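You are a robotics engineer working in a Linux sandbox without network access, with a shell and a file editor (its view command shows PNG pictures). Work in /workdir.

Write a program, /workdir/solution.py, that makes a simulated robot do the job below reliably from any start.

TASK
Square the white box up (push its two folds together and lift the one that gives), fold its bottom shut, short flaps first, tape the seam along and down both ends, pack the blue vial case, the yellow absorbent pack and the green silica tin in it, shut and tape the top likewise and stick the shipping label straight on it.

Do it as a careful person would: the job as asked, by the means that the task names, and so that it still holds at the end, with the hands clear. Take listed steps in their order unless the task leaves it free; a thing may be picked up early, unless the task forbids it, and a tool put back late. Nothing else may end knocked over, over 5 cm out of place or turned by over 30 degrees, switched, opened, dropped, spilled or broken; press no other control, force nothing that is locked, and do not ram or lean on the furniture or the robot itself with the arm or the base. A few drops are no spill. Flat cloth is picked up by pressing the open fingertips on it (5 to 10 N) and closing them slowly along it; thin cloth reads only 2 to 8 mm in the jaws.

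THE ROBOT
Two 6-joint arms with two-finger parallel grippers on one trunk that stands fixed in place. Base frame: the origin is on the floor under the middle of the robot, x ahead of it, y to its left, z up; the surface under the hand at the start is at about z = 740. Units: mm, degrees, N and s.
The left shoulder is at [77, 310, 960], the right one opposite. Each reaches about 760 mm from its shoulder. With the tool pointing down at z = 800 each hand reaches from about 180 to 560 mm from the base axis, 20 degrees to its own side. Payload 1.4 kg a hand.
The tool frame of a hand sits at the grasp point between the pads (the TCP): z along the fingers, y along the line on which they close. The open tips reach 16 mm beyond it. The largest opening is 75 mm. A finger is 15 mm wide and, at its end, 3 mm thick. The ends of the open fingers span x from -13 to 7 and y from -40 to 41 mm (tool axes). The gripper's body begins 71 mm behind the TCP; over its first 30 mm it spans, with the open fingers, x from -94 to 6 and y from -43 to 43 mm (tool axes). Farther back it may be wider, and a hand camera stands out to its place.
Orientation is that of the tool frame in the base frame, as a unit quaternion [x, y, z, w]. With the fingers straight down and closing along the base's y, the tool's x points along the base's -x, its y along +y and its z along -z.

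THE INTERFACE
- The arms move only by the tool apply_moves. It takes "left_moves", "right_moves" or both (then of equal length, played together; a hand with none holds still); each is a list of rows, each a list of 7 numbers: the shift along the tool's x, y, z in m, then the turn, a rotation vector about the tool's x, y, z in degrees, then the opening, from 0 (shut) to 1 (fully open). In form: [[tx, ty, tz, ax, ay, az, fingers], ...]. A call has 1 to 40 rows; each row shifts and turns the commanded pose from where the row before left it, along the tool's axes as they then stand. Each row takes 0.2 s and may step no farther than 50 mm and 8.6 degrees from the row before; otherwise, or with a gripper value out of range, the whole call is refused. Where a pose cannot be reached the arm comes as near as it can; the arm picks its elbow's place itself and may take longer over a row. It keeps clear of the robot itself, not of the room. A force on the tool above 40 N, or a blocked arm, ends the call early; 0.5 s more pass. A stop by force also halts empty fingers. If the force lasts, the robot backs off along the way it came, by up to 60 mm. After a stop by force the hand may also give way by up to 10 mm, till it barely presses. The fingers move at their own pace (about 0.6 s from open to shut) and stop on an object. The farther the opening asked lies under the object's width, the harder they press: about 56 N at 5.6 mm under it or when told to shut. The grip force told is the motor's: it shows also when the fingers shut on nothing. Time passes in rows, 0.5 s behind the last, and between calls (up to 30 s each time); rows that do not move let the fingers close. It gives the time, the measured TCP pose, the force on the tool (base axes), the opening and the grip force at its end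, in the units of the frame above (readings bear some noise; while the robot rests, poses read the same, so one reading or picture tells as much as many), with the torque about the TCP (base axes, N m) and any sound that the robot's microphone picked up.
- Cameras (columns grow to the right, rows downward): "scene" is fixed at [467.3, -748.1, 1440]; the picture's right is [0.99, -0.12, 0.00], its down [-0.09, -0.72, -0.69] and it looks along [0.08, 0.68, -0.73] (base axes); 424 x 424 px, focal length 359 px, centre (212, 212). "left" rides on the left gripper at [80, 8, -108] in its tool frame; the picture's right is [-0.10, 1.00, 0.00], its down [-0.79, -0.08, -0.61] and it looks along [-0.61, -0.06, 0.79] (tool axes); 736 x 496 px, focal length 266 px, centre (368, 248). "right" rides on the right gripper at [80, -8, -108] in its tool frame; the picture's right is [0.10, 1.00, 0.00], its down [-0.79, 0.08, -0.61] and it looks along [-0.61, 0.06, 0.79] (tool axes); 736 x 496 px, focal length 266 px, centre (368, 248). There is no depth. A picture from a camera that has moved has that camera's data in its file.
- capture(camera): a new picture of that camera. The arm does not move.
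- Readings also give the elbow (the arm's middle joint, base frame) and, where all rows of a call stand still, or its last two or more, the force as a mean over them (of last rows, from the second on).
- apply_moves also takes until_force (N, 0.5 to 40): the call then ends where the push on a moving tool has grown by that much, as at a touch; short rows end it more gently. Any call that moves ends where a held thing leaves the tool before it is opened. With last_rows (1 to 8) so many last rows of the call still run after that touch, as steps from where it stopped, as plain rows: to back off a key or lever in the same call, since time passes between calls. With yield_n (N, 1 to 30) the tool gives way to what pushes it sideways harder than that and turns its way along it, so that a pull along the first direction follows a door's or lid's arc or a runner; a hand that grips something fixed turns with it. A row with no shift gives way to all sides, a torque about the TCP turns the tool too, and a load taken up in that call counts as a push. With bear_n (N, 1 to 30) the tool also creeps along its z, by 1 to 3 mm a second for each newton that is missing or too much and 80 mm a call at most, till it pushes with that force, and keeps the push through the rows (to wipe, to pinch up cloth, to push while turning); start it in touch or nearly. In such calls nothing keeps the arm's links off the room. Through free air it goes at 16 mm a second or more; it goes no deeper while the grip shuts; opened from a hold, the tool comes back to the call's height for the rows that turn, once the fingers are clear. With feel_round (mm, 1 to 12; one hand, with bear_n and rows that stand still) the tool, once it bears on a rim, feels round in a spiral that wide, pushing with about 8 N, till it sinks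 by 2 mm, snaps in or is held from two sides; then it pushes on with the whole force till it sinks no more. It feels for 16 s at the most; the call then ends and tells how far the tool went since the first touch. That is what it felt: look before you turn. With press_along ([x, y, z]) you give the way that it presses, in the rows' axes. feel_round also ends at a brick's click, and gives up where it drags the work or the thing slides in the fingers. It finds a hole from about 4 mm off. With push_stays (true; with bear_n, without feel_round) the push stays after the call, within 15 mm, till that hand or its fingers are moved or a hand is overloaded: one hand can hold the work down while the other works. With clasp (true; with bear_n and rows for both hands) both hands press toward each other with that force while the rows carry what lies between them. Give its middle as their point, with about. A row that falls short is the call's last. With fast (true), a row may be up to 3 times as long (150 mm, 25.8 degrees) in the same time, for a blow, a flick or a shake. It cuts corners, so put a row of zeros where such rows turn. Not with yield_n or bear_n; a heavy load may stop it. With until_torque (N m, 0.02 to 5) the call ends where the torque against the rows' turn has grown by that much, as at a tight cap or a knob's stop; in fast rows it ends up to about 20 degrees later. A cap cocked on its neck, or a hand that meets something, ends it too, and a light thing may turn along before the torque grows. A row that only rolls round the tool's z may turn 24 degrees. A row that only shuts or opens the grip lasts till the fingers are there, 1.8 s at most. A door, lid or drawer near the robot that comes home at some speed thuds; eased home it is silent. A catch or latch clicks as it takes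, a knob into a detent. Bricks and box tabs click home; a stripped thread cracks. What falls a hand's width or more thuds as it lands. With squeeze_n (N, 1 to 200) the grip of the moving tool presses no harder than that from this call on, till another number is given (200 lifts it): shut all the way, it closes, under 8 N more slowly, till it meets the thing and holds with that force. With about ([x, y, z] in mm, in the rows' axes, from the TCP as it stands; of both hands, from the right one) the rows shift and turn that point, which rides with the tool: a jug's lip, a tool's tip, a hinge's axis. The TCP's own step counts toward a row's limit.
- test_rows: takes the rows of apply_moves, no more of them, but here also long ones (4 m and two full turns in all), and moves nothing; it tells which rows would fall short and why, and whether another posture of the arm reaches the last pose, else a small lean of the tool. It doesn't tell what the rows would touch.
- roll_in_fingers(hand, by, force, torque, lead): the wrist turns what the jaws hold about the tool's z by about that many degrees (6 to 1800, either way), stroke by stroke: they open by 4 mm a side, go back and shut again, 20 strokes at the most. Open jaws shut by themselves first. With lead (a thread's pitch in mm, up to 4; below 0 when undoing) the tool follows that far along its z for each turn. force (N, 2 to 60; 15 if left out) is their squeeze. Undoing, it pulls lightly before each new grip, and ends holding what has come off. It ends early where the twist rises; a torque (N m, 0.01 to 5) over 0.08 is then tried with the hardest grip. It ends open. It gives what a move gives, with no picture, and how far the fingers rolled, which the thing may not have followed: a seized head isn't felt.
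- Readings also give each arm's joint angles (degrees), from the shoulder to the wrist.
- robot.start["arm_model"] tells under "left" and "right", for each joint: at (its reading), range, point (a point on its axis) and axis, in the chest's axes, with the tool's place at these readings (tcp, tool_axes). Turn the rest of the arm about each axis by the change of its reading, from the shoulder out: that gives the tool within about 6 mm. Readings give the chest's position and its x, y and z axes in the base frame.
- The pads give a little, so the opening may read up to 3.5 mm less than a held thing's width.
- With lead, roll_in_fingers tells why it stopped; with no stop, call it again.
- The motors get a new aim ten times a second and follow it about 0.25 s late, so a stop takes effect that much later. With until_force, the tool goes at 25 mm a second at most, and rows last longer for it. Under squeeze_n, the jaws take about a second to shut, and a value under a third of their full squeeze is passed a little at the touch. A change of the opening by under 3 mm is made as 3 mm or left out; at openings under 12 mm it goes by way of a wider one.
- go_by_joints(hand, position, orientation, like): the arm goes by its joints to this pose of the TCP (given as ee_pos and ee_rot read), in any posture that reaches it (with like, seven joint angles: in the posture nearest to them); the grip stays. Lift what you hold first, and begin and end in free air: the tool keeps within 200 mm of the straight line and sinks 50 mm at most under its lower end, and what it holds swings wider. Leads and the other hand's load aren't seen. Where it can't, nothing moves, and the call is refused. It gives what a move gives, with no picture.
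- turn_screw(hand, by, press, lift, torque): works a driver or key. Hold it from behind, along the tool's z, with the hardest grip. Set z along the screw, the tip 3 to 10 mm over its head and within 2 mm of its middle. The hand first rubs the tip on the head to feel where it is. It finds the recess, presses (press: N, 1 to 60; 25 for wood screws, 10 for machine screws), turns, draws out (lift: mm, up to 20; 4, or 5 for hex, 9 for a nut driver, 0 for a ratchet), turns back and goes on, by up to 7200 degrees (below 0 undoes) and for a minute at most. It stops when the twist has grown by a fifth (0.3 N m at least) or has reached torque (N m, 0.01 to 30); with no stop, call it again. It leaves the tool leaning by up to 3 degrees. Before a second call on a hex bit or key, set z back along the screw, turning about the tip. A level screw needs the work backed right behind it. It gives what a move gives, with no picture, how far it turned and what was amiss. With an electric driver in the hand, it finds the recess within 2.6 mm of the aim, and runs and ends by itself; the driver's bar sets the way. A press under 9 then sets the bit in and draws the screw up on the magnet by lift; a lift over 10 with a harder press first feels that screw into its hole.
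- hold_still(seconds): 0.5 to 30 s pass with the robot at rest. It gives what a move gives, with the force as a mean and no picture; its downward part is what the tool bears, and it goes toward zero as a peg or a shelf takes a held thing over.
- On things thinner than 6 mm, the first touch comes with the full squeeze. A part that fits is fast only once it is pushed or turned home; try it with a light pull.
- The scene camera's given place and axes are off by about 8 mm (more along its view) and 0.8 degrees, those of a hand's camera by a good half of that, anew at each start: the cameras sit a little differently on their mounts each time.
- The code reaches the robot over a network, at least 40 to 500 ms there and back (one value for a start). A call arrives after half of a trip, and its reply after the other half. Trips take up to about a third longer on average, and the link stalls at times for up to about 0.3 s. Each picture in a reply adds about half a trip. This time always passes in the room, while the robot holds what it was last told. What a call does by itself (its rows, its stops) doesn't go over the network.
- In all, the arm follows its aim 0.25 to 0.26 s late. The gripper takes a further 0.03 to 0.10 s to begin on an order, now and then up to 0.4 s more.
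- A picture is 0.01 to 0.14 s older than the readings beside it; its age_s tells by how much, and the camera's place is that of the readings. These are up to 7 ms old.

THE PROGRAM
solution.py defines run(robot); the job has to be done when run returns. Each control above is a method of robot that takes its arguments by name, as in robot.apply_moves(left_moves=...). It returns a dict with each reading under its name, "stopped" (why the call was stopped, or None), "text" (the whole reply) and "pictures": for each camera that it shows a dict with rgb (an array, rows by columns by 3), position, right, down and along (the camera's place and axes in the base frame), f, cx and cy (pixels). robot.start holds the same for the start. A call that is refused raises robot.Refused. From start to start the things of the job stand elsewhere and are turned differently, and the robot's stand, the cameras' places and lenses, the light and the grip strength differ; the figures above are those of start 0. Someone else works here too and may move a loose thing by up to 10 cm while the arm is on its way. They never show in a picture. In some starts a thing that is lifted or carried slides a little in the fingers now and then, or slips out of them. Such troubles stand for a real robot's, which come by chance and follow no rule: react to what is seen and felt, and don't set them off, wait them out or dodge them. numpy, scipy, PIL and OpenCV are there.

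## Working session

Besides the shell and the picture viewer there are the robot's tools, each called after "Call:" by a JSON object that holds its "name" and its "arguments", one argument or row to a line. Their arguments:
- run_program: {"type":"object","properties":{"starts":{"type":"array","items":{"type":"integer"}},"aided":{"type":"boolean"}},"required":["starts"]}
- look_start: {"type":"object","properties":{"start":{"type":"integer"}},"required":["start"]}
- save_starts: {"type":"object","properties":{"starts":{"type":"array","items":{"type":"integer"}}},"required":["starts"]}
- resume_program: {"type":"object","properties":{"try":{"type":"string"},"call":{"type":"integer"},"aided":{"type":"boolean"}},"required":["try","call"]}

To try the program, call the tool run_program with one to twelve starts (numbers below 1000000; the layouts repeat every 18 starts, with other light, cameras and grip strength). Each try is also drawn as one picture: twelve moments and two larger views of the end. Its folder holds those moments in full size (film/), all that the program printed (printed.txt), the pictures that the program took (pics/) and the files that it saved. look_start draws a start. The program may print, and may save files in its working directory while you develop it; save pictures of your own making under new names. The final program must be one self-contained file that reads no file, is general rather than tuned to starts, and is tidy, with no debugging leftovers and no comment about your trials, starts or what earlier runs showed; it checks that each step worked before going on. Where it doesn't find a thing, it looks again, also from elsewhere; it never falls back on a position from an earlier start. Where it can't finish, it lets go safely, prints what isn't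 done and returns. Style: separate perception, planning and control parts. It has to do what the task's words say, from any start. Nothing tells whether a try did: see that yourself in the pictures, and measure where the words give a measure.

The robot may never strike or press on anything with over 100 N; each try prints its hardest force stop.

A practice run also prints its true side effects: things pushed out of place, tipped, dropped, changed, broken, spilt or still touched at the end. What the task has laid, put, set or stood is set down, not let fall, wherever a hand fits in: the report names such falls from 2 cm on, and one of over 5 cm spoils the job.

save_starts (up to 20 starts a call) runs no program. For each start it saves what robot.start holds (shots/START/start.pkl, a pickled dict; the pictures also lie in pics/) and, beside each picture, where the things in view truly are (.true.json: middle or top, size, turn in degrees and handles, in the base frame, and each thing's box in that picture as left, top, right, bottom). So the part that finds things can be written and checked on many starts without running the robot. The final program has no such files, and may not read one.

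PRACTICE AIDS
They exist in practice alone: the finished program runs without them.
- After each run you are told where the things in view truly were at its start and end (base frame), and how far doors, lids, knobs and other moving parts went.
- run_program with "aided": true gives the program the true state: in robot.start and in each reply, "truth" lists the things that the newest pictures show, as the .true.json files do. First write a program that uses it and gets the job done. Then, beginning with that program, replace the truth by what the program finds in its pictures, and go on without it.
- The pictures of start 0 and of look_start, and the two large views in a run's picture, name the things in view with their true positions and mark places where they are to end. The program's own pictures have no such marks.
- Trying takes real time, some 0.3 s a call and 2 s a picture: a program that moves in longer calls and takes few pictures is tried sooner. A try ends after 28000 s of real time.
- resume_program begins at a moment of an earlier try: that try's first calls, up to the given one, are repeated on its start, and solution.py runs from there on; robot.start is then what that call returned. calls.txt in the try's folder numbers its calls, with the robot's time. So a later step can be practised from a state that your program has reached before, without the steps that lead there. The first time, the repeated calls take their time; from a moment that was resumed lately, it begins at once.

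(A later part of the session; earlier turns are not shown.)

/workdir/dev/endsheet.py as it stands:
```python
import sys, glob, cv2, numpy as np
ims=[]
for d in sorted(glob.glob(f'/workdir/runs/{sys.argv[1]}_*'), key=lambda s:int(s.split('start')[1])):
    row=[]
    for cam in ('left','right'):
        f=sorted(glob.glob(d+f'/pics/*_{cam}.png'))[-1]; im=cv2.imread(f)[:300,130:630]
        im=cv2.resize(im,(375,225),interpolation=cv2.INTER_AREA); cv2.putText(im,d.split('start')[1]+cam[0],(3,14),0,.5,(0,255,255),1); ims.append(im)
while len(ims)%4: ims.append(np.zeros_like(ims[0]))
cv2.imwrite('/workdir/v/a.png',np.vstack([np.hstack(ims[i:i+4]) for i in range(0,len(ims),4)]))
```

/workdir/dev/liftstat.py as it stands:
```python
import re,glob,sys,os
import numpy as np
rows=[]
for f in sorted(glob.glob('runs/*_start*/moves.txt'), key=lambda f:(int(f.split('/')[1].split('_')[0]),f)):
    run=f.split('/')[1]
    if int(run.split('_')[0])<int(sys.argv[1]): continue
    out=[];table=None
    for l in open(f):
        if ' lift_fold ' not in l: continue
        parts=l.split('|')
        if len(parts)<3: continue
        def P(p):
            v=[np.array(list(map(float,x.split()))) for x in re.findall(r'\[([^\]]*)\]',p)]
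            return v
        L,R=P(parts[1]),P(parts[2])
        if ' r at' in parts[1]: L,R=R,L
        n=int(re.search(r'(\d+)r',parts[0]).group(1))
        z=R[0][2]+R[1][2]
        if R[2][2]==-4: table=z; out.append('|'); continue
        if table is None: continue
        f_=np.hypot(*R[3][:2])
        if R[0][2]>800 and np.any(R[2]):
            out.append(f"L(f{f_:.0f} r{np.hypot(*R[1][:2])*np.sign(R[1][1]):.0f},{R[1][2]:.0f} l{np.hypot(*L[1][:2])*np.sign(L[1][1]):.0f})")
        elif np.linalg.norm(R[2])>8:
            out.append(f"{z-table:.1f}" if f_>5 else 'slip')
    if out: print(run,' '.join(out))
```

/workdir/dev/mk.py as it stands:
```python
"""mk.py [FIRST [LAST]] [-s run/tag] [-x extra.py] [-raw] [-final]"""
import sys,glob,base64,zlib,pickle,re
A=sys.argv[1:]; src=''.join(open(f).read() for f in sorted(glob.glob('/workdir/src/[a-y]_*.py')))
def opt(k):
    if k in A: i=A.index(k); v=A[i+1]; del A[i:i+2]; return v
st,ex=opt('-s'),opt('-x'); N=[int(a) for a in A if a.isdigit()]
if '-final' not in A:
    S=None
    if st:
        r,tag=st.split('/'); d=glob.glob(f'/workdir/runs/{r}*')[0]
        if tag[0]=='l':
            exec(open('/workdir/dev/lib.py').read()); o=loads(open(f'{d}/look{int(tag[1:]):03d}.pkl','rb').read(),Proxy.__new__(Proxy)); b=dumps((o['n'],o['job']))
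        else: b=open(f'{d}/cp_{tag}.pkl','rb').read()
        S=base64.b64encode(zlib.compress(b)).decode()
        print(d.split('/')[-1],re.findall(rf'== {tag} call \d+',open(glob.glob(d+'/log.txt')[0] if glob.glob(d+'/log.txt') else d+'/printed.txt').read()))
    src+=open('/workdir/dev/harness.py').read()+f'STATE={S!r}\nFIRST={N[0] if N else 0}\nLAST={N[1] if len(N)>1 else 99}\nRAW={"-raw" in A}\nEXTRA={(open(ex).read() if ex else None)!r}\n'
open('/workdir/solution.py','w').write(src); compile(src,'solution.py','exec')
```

Call:
{"name": "run_program", "arguments": {
  "starts": [136,51,10,118,38,123]
}}

```text
start 136: the program ran to its end; ended at 141 s after 70 calls; force stops 0; side effects: none; picture: runs/154_start136/film.png
truly, at the start (base frame, mm): blue vial case middle [511.0, 359.0, 759.0], turned 153.0 degrees; white box inside top [504.0, 69.0, 818.0], turned -111.0 degrees; yellow absorbent pack middle [439.0, 251.0, 755.0], turned 165.0 degrees; green silica tin middle [420.0, -279.0, 758.0], turned -77.0 degrees; shipping label middle [726.0, 295.0, 815.0], turned -93.0 degrees; white box back bottom flap middle [410.0, -56.0, 751.0], turned to 0.0 degrees (shut 90.0, open 0.0); white box right bottom flap middle [401.0, -90.0, 744.0], turned to -0.0 degrees (shut 90.0, open 0.0); white box back wall middle [493.0, -87.0, 751.0], turned to 178.0 degrees (shut 90.0, open 0.0); white box front bottom flap middle [462.0, 84.0, 742.0], turned to 0.0 degrees (shut 90.0, open 0.0); white box left bottom flap middle [478.0, 116.0, 748.0], turned to 0.0 degrees (shut 90.0, open 0.0); white box right wall middle [481.0, -120.0, 744.0], turned to 2.0 degrees (shut 90.0, open 0.0); white box left wall middle [558.0, 86.0, 748.0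], turned to 2.0 degrees (shut 90.0, open 0.0); white box right top flap middle [560.0, -150.0, 744.0], turned to -0.0 degrees (shut 90.0, open 0.0); white box back top flap middle [576.0, -119.0, 751.0], turned to 0.0 degrees (shut 90.0, open 0.0); white box front top flap middle [629.0, 22.0, 742.0], turned to 0.0 degrees (shut 90.0, open 0.0); white box left top flap middle [638.0, 56.0, 748.0], turned to 0.0 degrees (shut 90.0, open 0.0)
truly, at the end (base frame, mm): white box middle [547.0, 57.0, 742.0], turned -110.0 degrees; blue vial case middle [511.0, 359.0, 759.0], turned 153.0 degrees; white box inside top [505.0, 72.0, 818.0], turned -110.0 degrees; yellow absorbent pack middle [452.0, 497.0, 755.0], turned 178.0 degrees; green silica tin middle [420.0, -279.0, 758.0], turned -77.0 degrees; shipping label middle [726.0, 295.0, 815.0], turned -93.0 degrees; white box back bottom flap middle [457.0, 71.0, 894.0], turned to 0.0 degrees (shut 90.0, open 0.0); white box left bottom flap middle [502.0, 183.0, 818.0], turned to 0.0 degrees (shut 90.0, open 0.0); white box back wall middle [541.0, 41.0, 894.0], turned to 96.8 degrees (shut 90.0, open 0.0); white box right bottom flap middle [426.0, -27.0, 818.0], turned to -0.0 degrees (shut 90.0, open 0.0); white box front bottom flap middle [463.0, 88.0, 742.0], turned to 0.0 degrees (shut 90.0, open 0.0); white box left wall middle [582.0, 154.0, 818.0], turned to 83.2 degrees (shut 90.0, open 0.0); white box right wall middle [505.0, -56.0, 818.0], turned to 83.2 degrees (shut 90.0, open 0.0); white box right top flap middle [585.0, -85.0, 818.0], turned to -0.0 degrees (shut 90.0, open 0.0); white box back top flap middle [624.0, 10.0, 894.0], turned to 0.0 degrees (shut 90.0, open 0.0); white box left top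 flap middle [662.0, 125.0, 818.0], turned to 0.0 degrees (shut 90.0, open 0.0)
truly, parts that move: white box back bottom flap turns from 90 (shut) to 0 (open) degrees: 0 at the start, 0 to 0 on the way, 0 at the end; white box right bottom flap turns from 90 (shut) to 0 (open) degrees: -0 at the start, -0 to -0 on the way, -0 at the end; white box back wall turns from 90 (shut) to 0 (open) degrees: 178 at the start, 45 to 178 on the way, 96.8 at the end; white box front bottom flap turns from 90 (shut) to 0 (open) degrees: 0 at the start, 0 to 0 on the way, 0 at the end; white box left bottom flap turns from 90 (shut) to 0 (open) degrees: 0 at the start, 0 to 0 on the way, 0 at the end; white box right wall turns from 90 (shut) to 0 (open) degrees: 2 at the start, 2 to 135 on the way, 83.2 at the end; white box left wall turns from 90 (shut) to 0 (open) degrees: 2 at the start, 2 to 135 on the way, 83.2 at the end; white box right top flap turns from 90 (shut) to 0 (open) degrees: -0 at the start, -0 to -0 on the way, -0 at the end
[70] END cpu 23

start 51: the program ran to its end; ended at 171 s after 83 calls; force stops 0; side effects: none; picture: runs/154_start51/film.png
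truly, at the start (base frame, mm): white box middle [445.0, 125.0, 742.0], turned -90.0 degrees; blue vial case middle [632.0, 219.0, 759.0], turned 148.0 degrees; white box inside top [400.0, 125.0, 818.0], turned -90.0 degrees; yellow absorbent pack middle [339.0, 291.0, 755.0], turned -93.0 degrees; green silica tin middle [350.0, -215.0, 758.0], turned -90.0 degrees; shipping label middle [565.0, 390.0, 815.0], turned -90.0 degrees; white box back bottom flap middle [356.0, -25.0, 751.0], turned to 0.0 degrees (shut 90.0, open 0.0); white box left bottom flap middle [360.0, 160.0, 748.0], turned to 0.0 degrees (shut 90.0, open 0.0); white box back wall middle [445.0, -25.0, 751.0], turned to 178.0 degrees (shut 90.0, open 0.0); white box front bottom flap middle [356.0, 125.0, 742.0], turned to 0.0 degrees (shut 90.0, open 0.0); white box left wall middle [445.0, 160.0, 748.0], turned to 2.0 degrees (shut 90.0, open 0.0); white box back top flap middle [534.0, -25.0, 751.0], turned to 0.0 degrees (shut 90.0, open 0.0); white box left top flap middle [530.0, 160.0, 748.0], turned to 0.0 degrees (shut 90.0, open 0.0); white box front top flap middle [534.0, 125.0, 742.0], turned to 0.0 degrees (shut 90.0, open 0.0); label feeder middle [591.0, 390.0, 777.0], turned -90.0 degrees; red tape gun middle [479.0, -296.0, 769.0], turned 10.0 degrees
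truly, at the end (base frame, mm): white box middle [456.0, 109.0, 742.0], turned -74.0 degrees; blue vial case middle [632.0, 219.0, 759.0], turned 148.0 degrees; white box inside top [413.0, 96.0, 818.0], turned -74.0 degrees; yellow absorbent pack middle [342.0, 455.0, 755.0], turned -178.0 degrees; green silica tin middle [350.0, -215.0, 758.0], turned -90.0 degrees; shipping label middle [565.0, 390.0, 815.0], turned -90.0 degrees; white box left bottom flap middle [347.0, 179.0, 818.0], turned to 0.0 degrees (shut 90.0, open 0.0); white box back bottom flap middle [378.0, 57.0, 893.0], turned to 0.0 degrees (shut 90.0, open 0.0); white box left wall middle [429.0, 203.0, 818.0], turned to 79.1 degrees (shut 90.0, open 0.0); white box back wall middle [464.0, 82.0, 893.0], turned to 100.9 degrees (shut 90.0, open 0.0); white box left top flap middle [510.0, 226.0, 818.0], turned to 0.0 degrees (shut 90.0, open 0.0); white box right bottom flap middle [409.0, -36.0, 817.0], turned to -0.0 degrees (shut 90.0, open 0.0); white box back top flap middle [549.0, 106.0, 893.0], turned to 0.0 degrees (shut 90.0, open 0.0); white box front bottom flap middle [371.0, 84.0, 742.0], turned to 0.0 degrees (shut 90.0, open 0.0); red tape gun middle [479.0, -296.0, 769.0], turned 10.0 degrees; white box right wall middle [491.0, -12.0, 817.0], turned to 79.1 degrees (shut 90.0, open 0.0)
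truly, parts that move: white box back bottom flap turns from 90 (shut) to 0 (open) degrees: 0 at the start, 0 to 0 on the way, 0 at the end; white box left bottom flap turns from 90 (shut) to 0 (open) degrees: 0 at the start, 0 to 0 on the way, 0 at the end; white box back wall turns from 90 (shut) to 0 (open) degrees: 178 at the start, 47.4 to 178 on the way, 100.9 at the end; white box front bottom flap turns from 90 (shut) to 0 (open) degrees: 0 at the start, 0 to 0 on the way, 0 at the end; white box left wall turns from 90 (shut) to 0 (open) degrees: 2 at the start, 2 to 132.6 on the way, 79.1 at the end; white box back top flap turns from 90 (shut) to 0 (open) degrees: 0 at the start, 0 to 0 on the way, 0 at the end; white box left top flap turns from 90 (shut) to 0 (open) degrees: 0 at the start, 0 to 0 on the way, 0 at the end; white box front top flap turns from 90 (shut) to 0 (open) degrees: 0 at the start, 0 to 0 on the way, 0 at the end
[83] END cpu 48

start 10: the program ran to its end; ended at 153 s after 70 calls; force stops 0; side effects: none; picture: runs/154_start10/film.png
truly, at the start (base frame, mm): blue vial case middle [511.0, 359.0, 759.0], turned 153.0 degrees; white box inside top [504.0, 69.0, 818.0], turned -111.0 degrees; yellow absorbent pack middle [439.0, 251.0, 755.0], turned 165.0 degrees; green silica tin middle [420.0, -279.0, 758.0], turned -77.0 degrees; shipping label middle [726.0, 295.0, 815.0], turned -93.0 degrees; white box right bottom flap middle [401.0, -90.0, 744.0], turned to -0.0 degrees (shut 90.0, open 0.0); white box back bottom flap middle [410.0, -56.0, 751.0], turned to 0.0 degrees (shut 90.0, open 0.0); white box right wall middle [481.0, -120.0, 744.0], turned to 2.0 degrees (shut 90.0, open 0.0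); white box back wall middle [493.0, -87.0, 751.0], turned to 178.0 degrees (shut 90.0, open 0.0); white box front bottom flap middle [462.0, 84.0, 742.0], turned to 0.0 degrees (shut 90.0, open 0.0); white box right top flap middle [560.0, -150.0, 744.0], turned to -0.0 degrees (shut 90.0, open 0.0); white box back top flap middle [576.0, -119.0, 751.0], turned to 0.0 degrees (shut 90.0, open 0.0); white box left bottom flap middle [478.0, 116.0, 748.0], turned to 0.0 degrees (shut 90.0, open 0.0); white box left wall middle [558.0, 86.0, 748.0], turned to 2.0 degrees (shut 90.0, open 0.0); white box front top flap middle [629.0, 22.0, 742.0], turned to 0.0 degrees (shut 90.0, open 0.0); white box left top flap middle [638.0, 56.0, 748.0], turned to 0.0 degrees (shut 90.0, open 0.0)
truly, at the end (base frame, mm): white box middle [547.0, 59.0, 742.0], turned -111.0 degrees; blue vial case middle [511.0, 359.0, 759.0], turned 153.0 degrees; white box inside top [505.0, 75.0, 818.0], turned -111.0 degrees; yellow absorbent pack middle [451.0, 497.0, 755.0], turned 175.0 degrees; green silica tin middle [420.0, -279.0, 758.0], turned -77.0 degrees; shipping label middle [726.0, 295.0, 815.0], turned -93.0 degrees; white box back bottom flap middle [458.0, 75.0, 895.0], turned to 0.0 degrees (shut 90.0, open 0.0); white box left bottom flap middle [504.0, 186.0, 818.0], turned to 0.0 degrees (shut 90.0, open 0.0); white box back wall middle [541.0, 44.0, 895.0], turned to 96.2 degrees (shut 90.0, open 0.0); white box right bottom flap middle [425.0, -23.0, 818.0], turned to -0.0 degrees (shut 90.0, open 0.0); white box front bottom flap middle [464.0, 90.0, 742.0], turned to 0.0 degrees (shut 90.0, open 0.0); white box left wall middle [584.0, 156.0, 818.0], turned to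 83.8 degrees (shut 90.0, open 0.0); white box right wall middle [504.0, -53.0, 818.0], turned to 83.8 degrees (shut 90.0, open 0.0); white box right top flap middle [584.0, -83.0, 818.0], turned to -0.0 degrees (shut 90.0, open 0.0); white box back top flap middle [624.0, 12.0, 895.0], turned to 0.0 degrees (shut 90.0, open 0.0); white box left top flap middle [663.0, 126.0, 818.0], turned to 0.0 degrees (shut 90.0, open 0.0)
truly, parts that move: white box right bottom flap turns from 90 (shut) to 0 (open) degrees: -0 at the start, -0 to -0 on the way, -0 at the end; white box back bottom flap turns from 90 (shut) to 0 (open) degrees: 0 at the start, 0 to 0 on the way, 0 at the end; white box right wall turns from 90 (shut) to 0 (open) degrees: 2 at the start, 2 to 135 on the way, 83.8 at the end; white box back wall turns from 90 (shut) to 0 (open) degrees: 178 at the start, 45 to 178 on the way, 96.2 at the end; white box front bottom flap turns from 90 (shut) to 0 (open) degrees: 0 at the start, 0 to 0 on the way, 0 at the end; white box right top flap turns from 90 (shut) to 0 (open) degrees: -0 at the start, -0 to -0 on the way, -0 at the end; white box back top flap turns from 90 (shut) to 0 (open) degrees: 0 at the start, 0 to 0 on the way, 0 at the end; white box left bottom flap turns from 90 (shut) to 0 (open) degrees: 0 at the start, 0 to 0 on the way, 0 at the end
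[70] END cpu 23

start 118: the program ran to its end; ended at 177 s after 72 calls; force stops 0; side effects: none; picture: runs/154_start118/film.png
truly, at the start (base frame, mm): blue vial case middle [511.0, 359.0, 759.0], turned 153.0 degrees; white box inside top [504.0, 69.0, 818.0], turned -111.0 degrees; yellow absorbent pack middle [439.0, 251.0, 755.0], turned 165.0 degrees; green silica tin middle [420.0, -279.0, 758.0], turned -77.0 degrees; shipping label middle [726.0, 295.0, 815.0], turned -93.0 degrees; white box back bottom flap middle [410.0, -56.0, 751.0], turned to 0.0 degrees (shut 90.0, open 0.0); white box right bottom flap middle [401.0, -90.0, 744.0], turned to -0.0 degrees (shut 90.0, open 0.0); white box back wall middle [493.0, -87.0, 751.0], turned to 178.0 degrees (shut 90.0, open 0.0); white box right wall middle [481.0, -120.0, 744.0], turned to 2.0 degrees (shut 90.0, open 0.0); white box front bottom flap middle [462.0, 84.0, 742.0], turned to 0.0 degrees (shut 90.0, open 0.0); white box left bottom flap middle [478.0, 116.0, 748.0], turned to 0.0 degrees (shut 90.0, open 0.0); white box right top flap middle [560.0, -150.0, 744.0], turned to -0.0 degrees (shut 90.0, open 0.0); white box back top flap middle [576.0, -119.0, 751.0], turned to 0.0 degrees (shut 90.0, open 0.0); white box left wall middle [558.0, 86.0, 748.0], turned to 2.0 degrees (shut 90.0, open 0.0); white box front top flap middle [629.0, 22.0, 742.0], turned to 0.0 degrees (shut 90.0, open 0.0); white box left top flap middle [638.0, 56.0, 748.0], turned to 0.0 degrees (shut 90.0, open 0.0)
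truly, at the end (base frame, mm): white box middle [546.0, 53.0, 742.0], turned -109.0 degrees; blue vial case middle [511.0, 359.0, 759.0], turned 153.0 degrees; white box inside top [504.0, 68.0, 818.0], turned -109.0 degrees; yellow absorbent pack middle [451.0, 497.0, 755.0], turned 178.0 degrees; green silica tin middle [420.0, -279.0, 758.0], turned -77.0 degrees; shipping label middle [726.0, 295.0, 815.0], turned -93.0 degrees; white box back bottom flap middle [458.0, 71.0, 895.0], turned to 0.0 degrees (shut 90.0, open 0.0); white box left bottom flap middle [501.0, 181.0, 819.0], turned to 0.0 degrees (shut 90.0, open 0.0); white box right bottom flap middle [427.0, -30.0, 818.0], turned to -0.0 degrees (shut 90.0, open 0.0); white box back wall middle [542.0, 41.0, 895.0], turned to 95.1 degrees (shut 90.0, open 0.0); white box front bottom flap middle [463.0, 83.0, 742.0], turned to 0.0 degrees (shut 90.0, open 0.0); white box right wall middle [507.0, -58.0, 818.0], turned to 84.9 degrees (shut 90.0, open 0.0); white box left wall middle [581.0, 153.0, 819.0], turned to 84.9 degrees (shut 90.0, open 0.0); white box right top flap middle [587.0, -87.0, 818.0], turned to -0.0 degrees (shut 90.0, open 0.0); white box back top flap middle [626.0, 11.0, 895.0], turned to 0.0 degrees (shut 90.0, open 0.0); white box left top flap middle [661.0, 124.0, 819.0], turned to 0.0 degrees (shut 90.0, open 0.0)
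truly, parts that move: white box back bottom flap turns from 90 (shut) to 0 (open) degrees: 0 at the start, 0 to 0 on the way, 0 at the end; white box right bottom flap turns from 90 (shut) to 0 (open) degrees: -0 at the start, -0 to -0 on the way, -0 at the end; white box back wall turns from 90 (shut) to 0 (open) degrees: 178 at the start, 45 to 178 on the way, 95.1 at the end; white box right wall turns from 90 (shut) to 0 (open) degrees: 2 at the start, 2 to 135 on the way, 84.9 at the end; white box front bottom flap turns from 90 (shut) to 0 (open) degrees: 0 at the start, 0 to 0 on the way, 0 at the end; white box left bottom flap turns from 90 (shut) to 0 (open) degrees: 0 at the start, 0 to 0 on the way, 0 at the end; white box right top flap turns from 90 (shut) to 0 (open) degrees: -0 at the start, -0 to -0 on the way, -0 at the end; white box back top flap turns from 90 (shut) to 0 (open) degrees: 0 at the start, 0 to 0 on the way, 0 at the end
[72] END cpu 23

start 38: the program ran to its end; ended at 149 s after 70 calls; force stops 0; side effects: none; picture: runs/154_start38/film.png
truly, at the start (base frame, mm): white box middle [479.0, -13.0, 742.0], turned -67.0 degrees; blue vial case middle [423.0, 171.0, 759.0], turned 1.0 degrees; white box inside top [437.0, -30.0, 818.0], turned -67.0 degrees; yellow absorbent pack middle [462.0, 286.0, 755.0], turned 118.0 degrees; green silica tin middle [464.0, -350.0, 758.0], turned -80.0 degrees; shipping label middle [583.0, 311.0, 815.0], turned -76.0 degrees; white box front bottom flap middle [397.0, -47.0, 742.0], turned to 0.0 degrees (shut 90.0, open 0.0); white box left bottom flap middle [387.0, -13.0, 748.0], turned to 0.0 degrees (shut 90.0, open 0.0); white box back bottom flap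 middle [454.0, -185.0, 751.0], turned to 0.0 degrees (shut 90.0, open 0.0); white box right bottom flap middle [471.0, -216.0, 744.0], turned to -0.0 degrees (shut 90.0, open 0.0); white box left wall middle [465.0, 20.0, 748.0], turned to 2.0 degrees (shut 90.0, open 0.0); white box back wall middle [536.0, -151.0, 751.0], turned to 178.0 degrees (shut 90.0, open 0.0); white box left top flap middle [544.0, 52.0, 748.0], turned to 0.0 degrees (shut 90.0, open 0.0); white box right wall middle [550.0, -184.0, 744.0], turned to 2.0 degrees (shut 90.0, open 0.0); white box front top flap middle [561.0, 21.0, 742.0], turned to 0.0 degrees (shut 90.0, open 0.0); label feeder middle [609.0, 317.0, 777.0], turned -76.0 degrees
truly, at the end (base frame, mm): white box middle [479.0, -14.0, 742.0], turned -68.0 degrees; blue vial case middle [418.0, 467.0, 759.0], turned 49.0 degrees; white box inside top [438.0, -30.0, 818.0], turned -68.0 degrees; yellow absorbent pack middle [462.0, 286.0, 755.0], turned 118.0 degrees; green silica tin middle [464.0, -350.0, 758.0], turned -80.0 degrees; shipping label middle [583.0, 311.0, 815.0], turned -76.0 degrees; white box back bottom flap middle [406.0, -70.0, 893.0], turned to 0.0 degrees (shut 90.0, open 0.0); white box right bottom flap middle [447.0, -161.0, 817.0], turned to -0.0 degrees (shut 90.0, open 0.0); white box left bottom flap middle [363.0, 46.0, 818.0], turned to 0.0 degrees (shut 90.0, open 0.0); white box back wall middle [489.0, -37.0, 893.0], turned to 99.7 degrees (shut 90.0, open 0.0); white box left wall middle [442.0, 78.0, 818.0], turned to 80.3 degrees (shut 90.0, open 0.0); white box right wall middle [526.0, -129.0, 817.0], turned to 80.3 degrees (shut 90.0, open 0.0); white box left top flap middle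 [521.0, 110.0, 818.0], turned to 0.0 degrees (shut 90.0, open 0.0); white box front bottom flap middle [397.0, -47.0, 742.0], turned to 0.0 degrees (shut 90.0, open 0.0); white box back top flap middle [571.0, -4.0, 893.0], turned to 0.0 degrees (shut 90.0, open 0.0); white box right top flap middle [605.0, -97.0, 817.0], turned to -0.0 degrees (shut 90.0, open 0.0)
truly, parts that move: white box front bottom flap turns from 90 (shut) to 0 (open) degrees: 0 at the start, 0 to 0 on the way, 0 at the end; white box left bottom flap turns from 90 (shut) to 0 (open) degrees: 0 at the start, 0 to 0 on the way, 0 at the end; white box back bottom flap turns from 90 (shut) to 0 (open) degrees: 0 at the start, 0 to 0 on the way, 0 at the end; white box right bottom flap turns from 90 (shut) to 0 (open) degrees: -0 at the start, -0 to -0 on the way, -0 at the end; white box left wall turns from 90 (shut) to 0 (open) degrees: 2 at the start, 2 to 133 on the way, 80.3 at the end; white box back wall turns from 90 (shut) to 0 (open) degrees: 178 at the start, 47 to 178 on the way, 99.7 at the end; white box left top flap turns from 90 (shut) to 0 (open) degrees: 0 at the start, 0 to 0 on the way, 0 at the end; white box right wall turns from 90 (shut) to 0 (open) degrees: 2 at the start, 2 to 133 on the way, 80.3 at the end
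[70] END cpu 24

start 123: the program ran to its end; ended at 182 s after 83 calls; force stops 0; side effects: none; picture: runs/154_start123/film.png
truly, at the start (base frame, mm): white box middle [445.0, 125.0, 742.0], turned -90.0 degrees; blue vial case middle [632.0, 219.0, 759.0], turned 148.0 degrees; white box inside top [400.0, 125.0, 818.0], turned -90.0 degrees; yellow absorbent pack middle [339.0, 291.0, 755.0], turned -93.0 degrees; green silica tin middle [350.0, -215.0, 758.0], turned -90.0 degrees; shipping label middle [565.0, 390.0, 815.0], turned -90.0 degrees; white box back bottom flap middle [356.0, -25.0, 751.0], turned to 0.0 degrees (shut 90.0, open 0.0); white box right bottom flap middle [360.0, -60.0, 744.0], turned to -0.0 degrees (shut 90.0, open 0.0); white box front bottom flap middle [356.0, 125.0, 742.0], turned to 0.0 degrees (shut 90.0, open 0.0); white box back wall middle [445.0, -25.0, 751.0], turned to 178.0 degrees (shut 90.0, open 0.0); white box right wall middle [445.0, -60.0, 744.0], turned to 2.0 degrees (shut 90.0, open 0.0); white box left bottom flap middle [360.0, 160.0, 748.0], turned to 0.0 degrees (shut 90.0, open 0.0); white box left wall middle [445.0, 160.0, 748.0], turned to 2.0 degrees (shut 90.0, open 0.0); white box back top flap middle [534.0, -25.0, 751.0], turned to 0.0 degrees (shut 90.0, open 0.0); white box right top flap middle [530.0, -60.0, 744.0], turned to -0.0 degrees (shut 90.0, open 0.0); white box front top flap middle [534.0, 125.0, 742.0], turned to 0.0 degrees (shut 90.0, open 0.0)
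truly, at the end (base frame, mm): white box middle [426.0, 91.0, 742.0], turned -67.0 degrees; blue vial case middle [632.0, 219.0, 759.0], turned 148.0 degrees; white box inside top [384.0, 73.0, 818.0], turned -67.0 degrees; yellow absorbent pack middle [347.0, 458.0, 755.0], turned -179.0 degrees; green silica tin middle [350.0, -215.0, 758.0], turned -90.0 degrees; shipping label middle [565.0, 390.0, 815.0], turned -90.0 degrees; white box left bottom flap middle [310.0, 149.0, 818.0], turned to 0.0 degrees (shut 90.0, open 0.0); white box left wall middle [388.0, 181.0, 818.0], turned to 79.4 degrees (shut 90.0, open 0.0); white box back bottom flap middle [354.0, 31.0, 893.0], turned to 0.0 degrees (shut 90.0, open 0.0); white box back wall middle [436.0, 65.0, 893.0], turned to 100.6 degrees (shut 90.0, open 0.0); white box left top flap middle [467.0, 214.0, 818.0], turned to 0.0 degrees (shut 90.0, open 0.0); white box right bottom flap middle [395.0, -58.0, 817.0], turned to -0.0 degrees (shut 90.0, open 0.0); white box back top flap middle [518.0, 99.0, 893.0], turned to 0.0 degrees (shut 90.0, open 0.0); red tape gun middle [479.0, -296.0, 769.0], turned 10.0 degrees; white box front bottom flap middle [344.0, 56.0, 742.0], turned to 0.0 degrees (shut 90.0, open 0.0); white box right wall middle [474.0, -26.0, 817.0], turned to 79.4 degrees (shut 90.0, open 0.0)
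truly, parts that move: white box back bottom flap turns from 90 (shut) to 0 (open) degrees: 0 at the start, 0 to 0 on the way, 0 at the end; white box right bottom flap turns from 90 (shut) to 0 (open) degrees: -0 at the start, -0 to -0 on the way, -0 at the end; white box front bottom flap turns from 90 (shut) to 0 (open) degrees: 0 at the start, 0 to 0 on the way, 0 at the end; white box back wall turns from 90 (shut) to 0 (open) degrees: 178 at the start, 47.4 to 178 on the way, 100.6 at the end; white box right wall turns from 90 (shut) to 0 (open) degrees: 2 at the start, 2 to 132.6 on the way, 79.4 at the end; white box left bottom flap turns from 90 (shut) to 0 (open) degrees: 0 at the start, 0 to 0 on the way, 0 at the end; white box left wall turns from 90 (shut) to 0 (open) degrees: 2 at the start, 2 to 132.6 on the way, 79.4 at the end; white box back top flap turns from 90 (shut) to 0 (open) degrees: 0 at the start, 0 to 0 on the way, 0 at the end
[83] END cpu 45
```

```bash
cd /workdir; python dev/liftstat.py 154; grep -h "try failed" runs/154*/log.txt
```

```text
154_start10 | 11.7 L(f8 r-8,-4 l-4)
154_start118 | slip 7.6 L(f7 r-10,-6 l-10)
154_start123 | 10.2 L(f6 r-5,-3 l-1)
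154_start136 | 10.2 L(f6 r-7,-5 l-4)
154_start38 | 10.9 L(f5 r-3,-7 l-2)
154_start51 | 10.2 L(f7 r-5,-6 l-2)
```

```bash
cd /workdir; python dev/mk.py; rm -rf src_155; cp -r src src_155; python dev/endsheet.py 152
```

```text
(no output)
```

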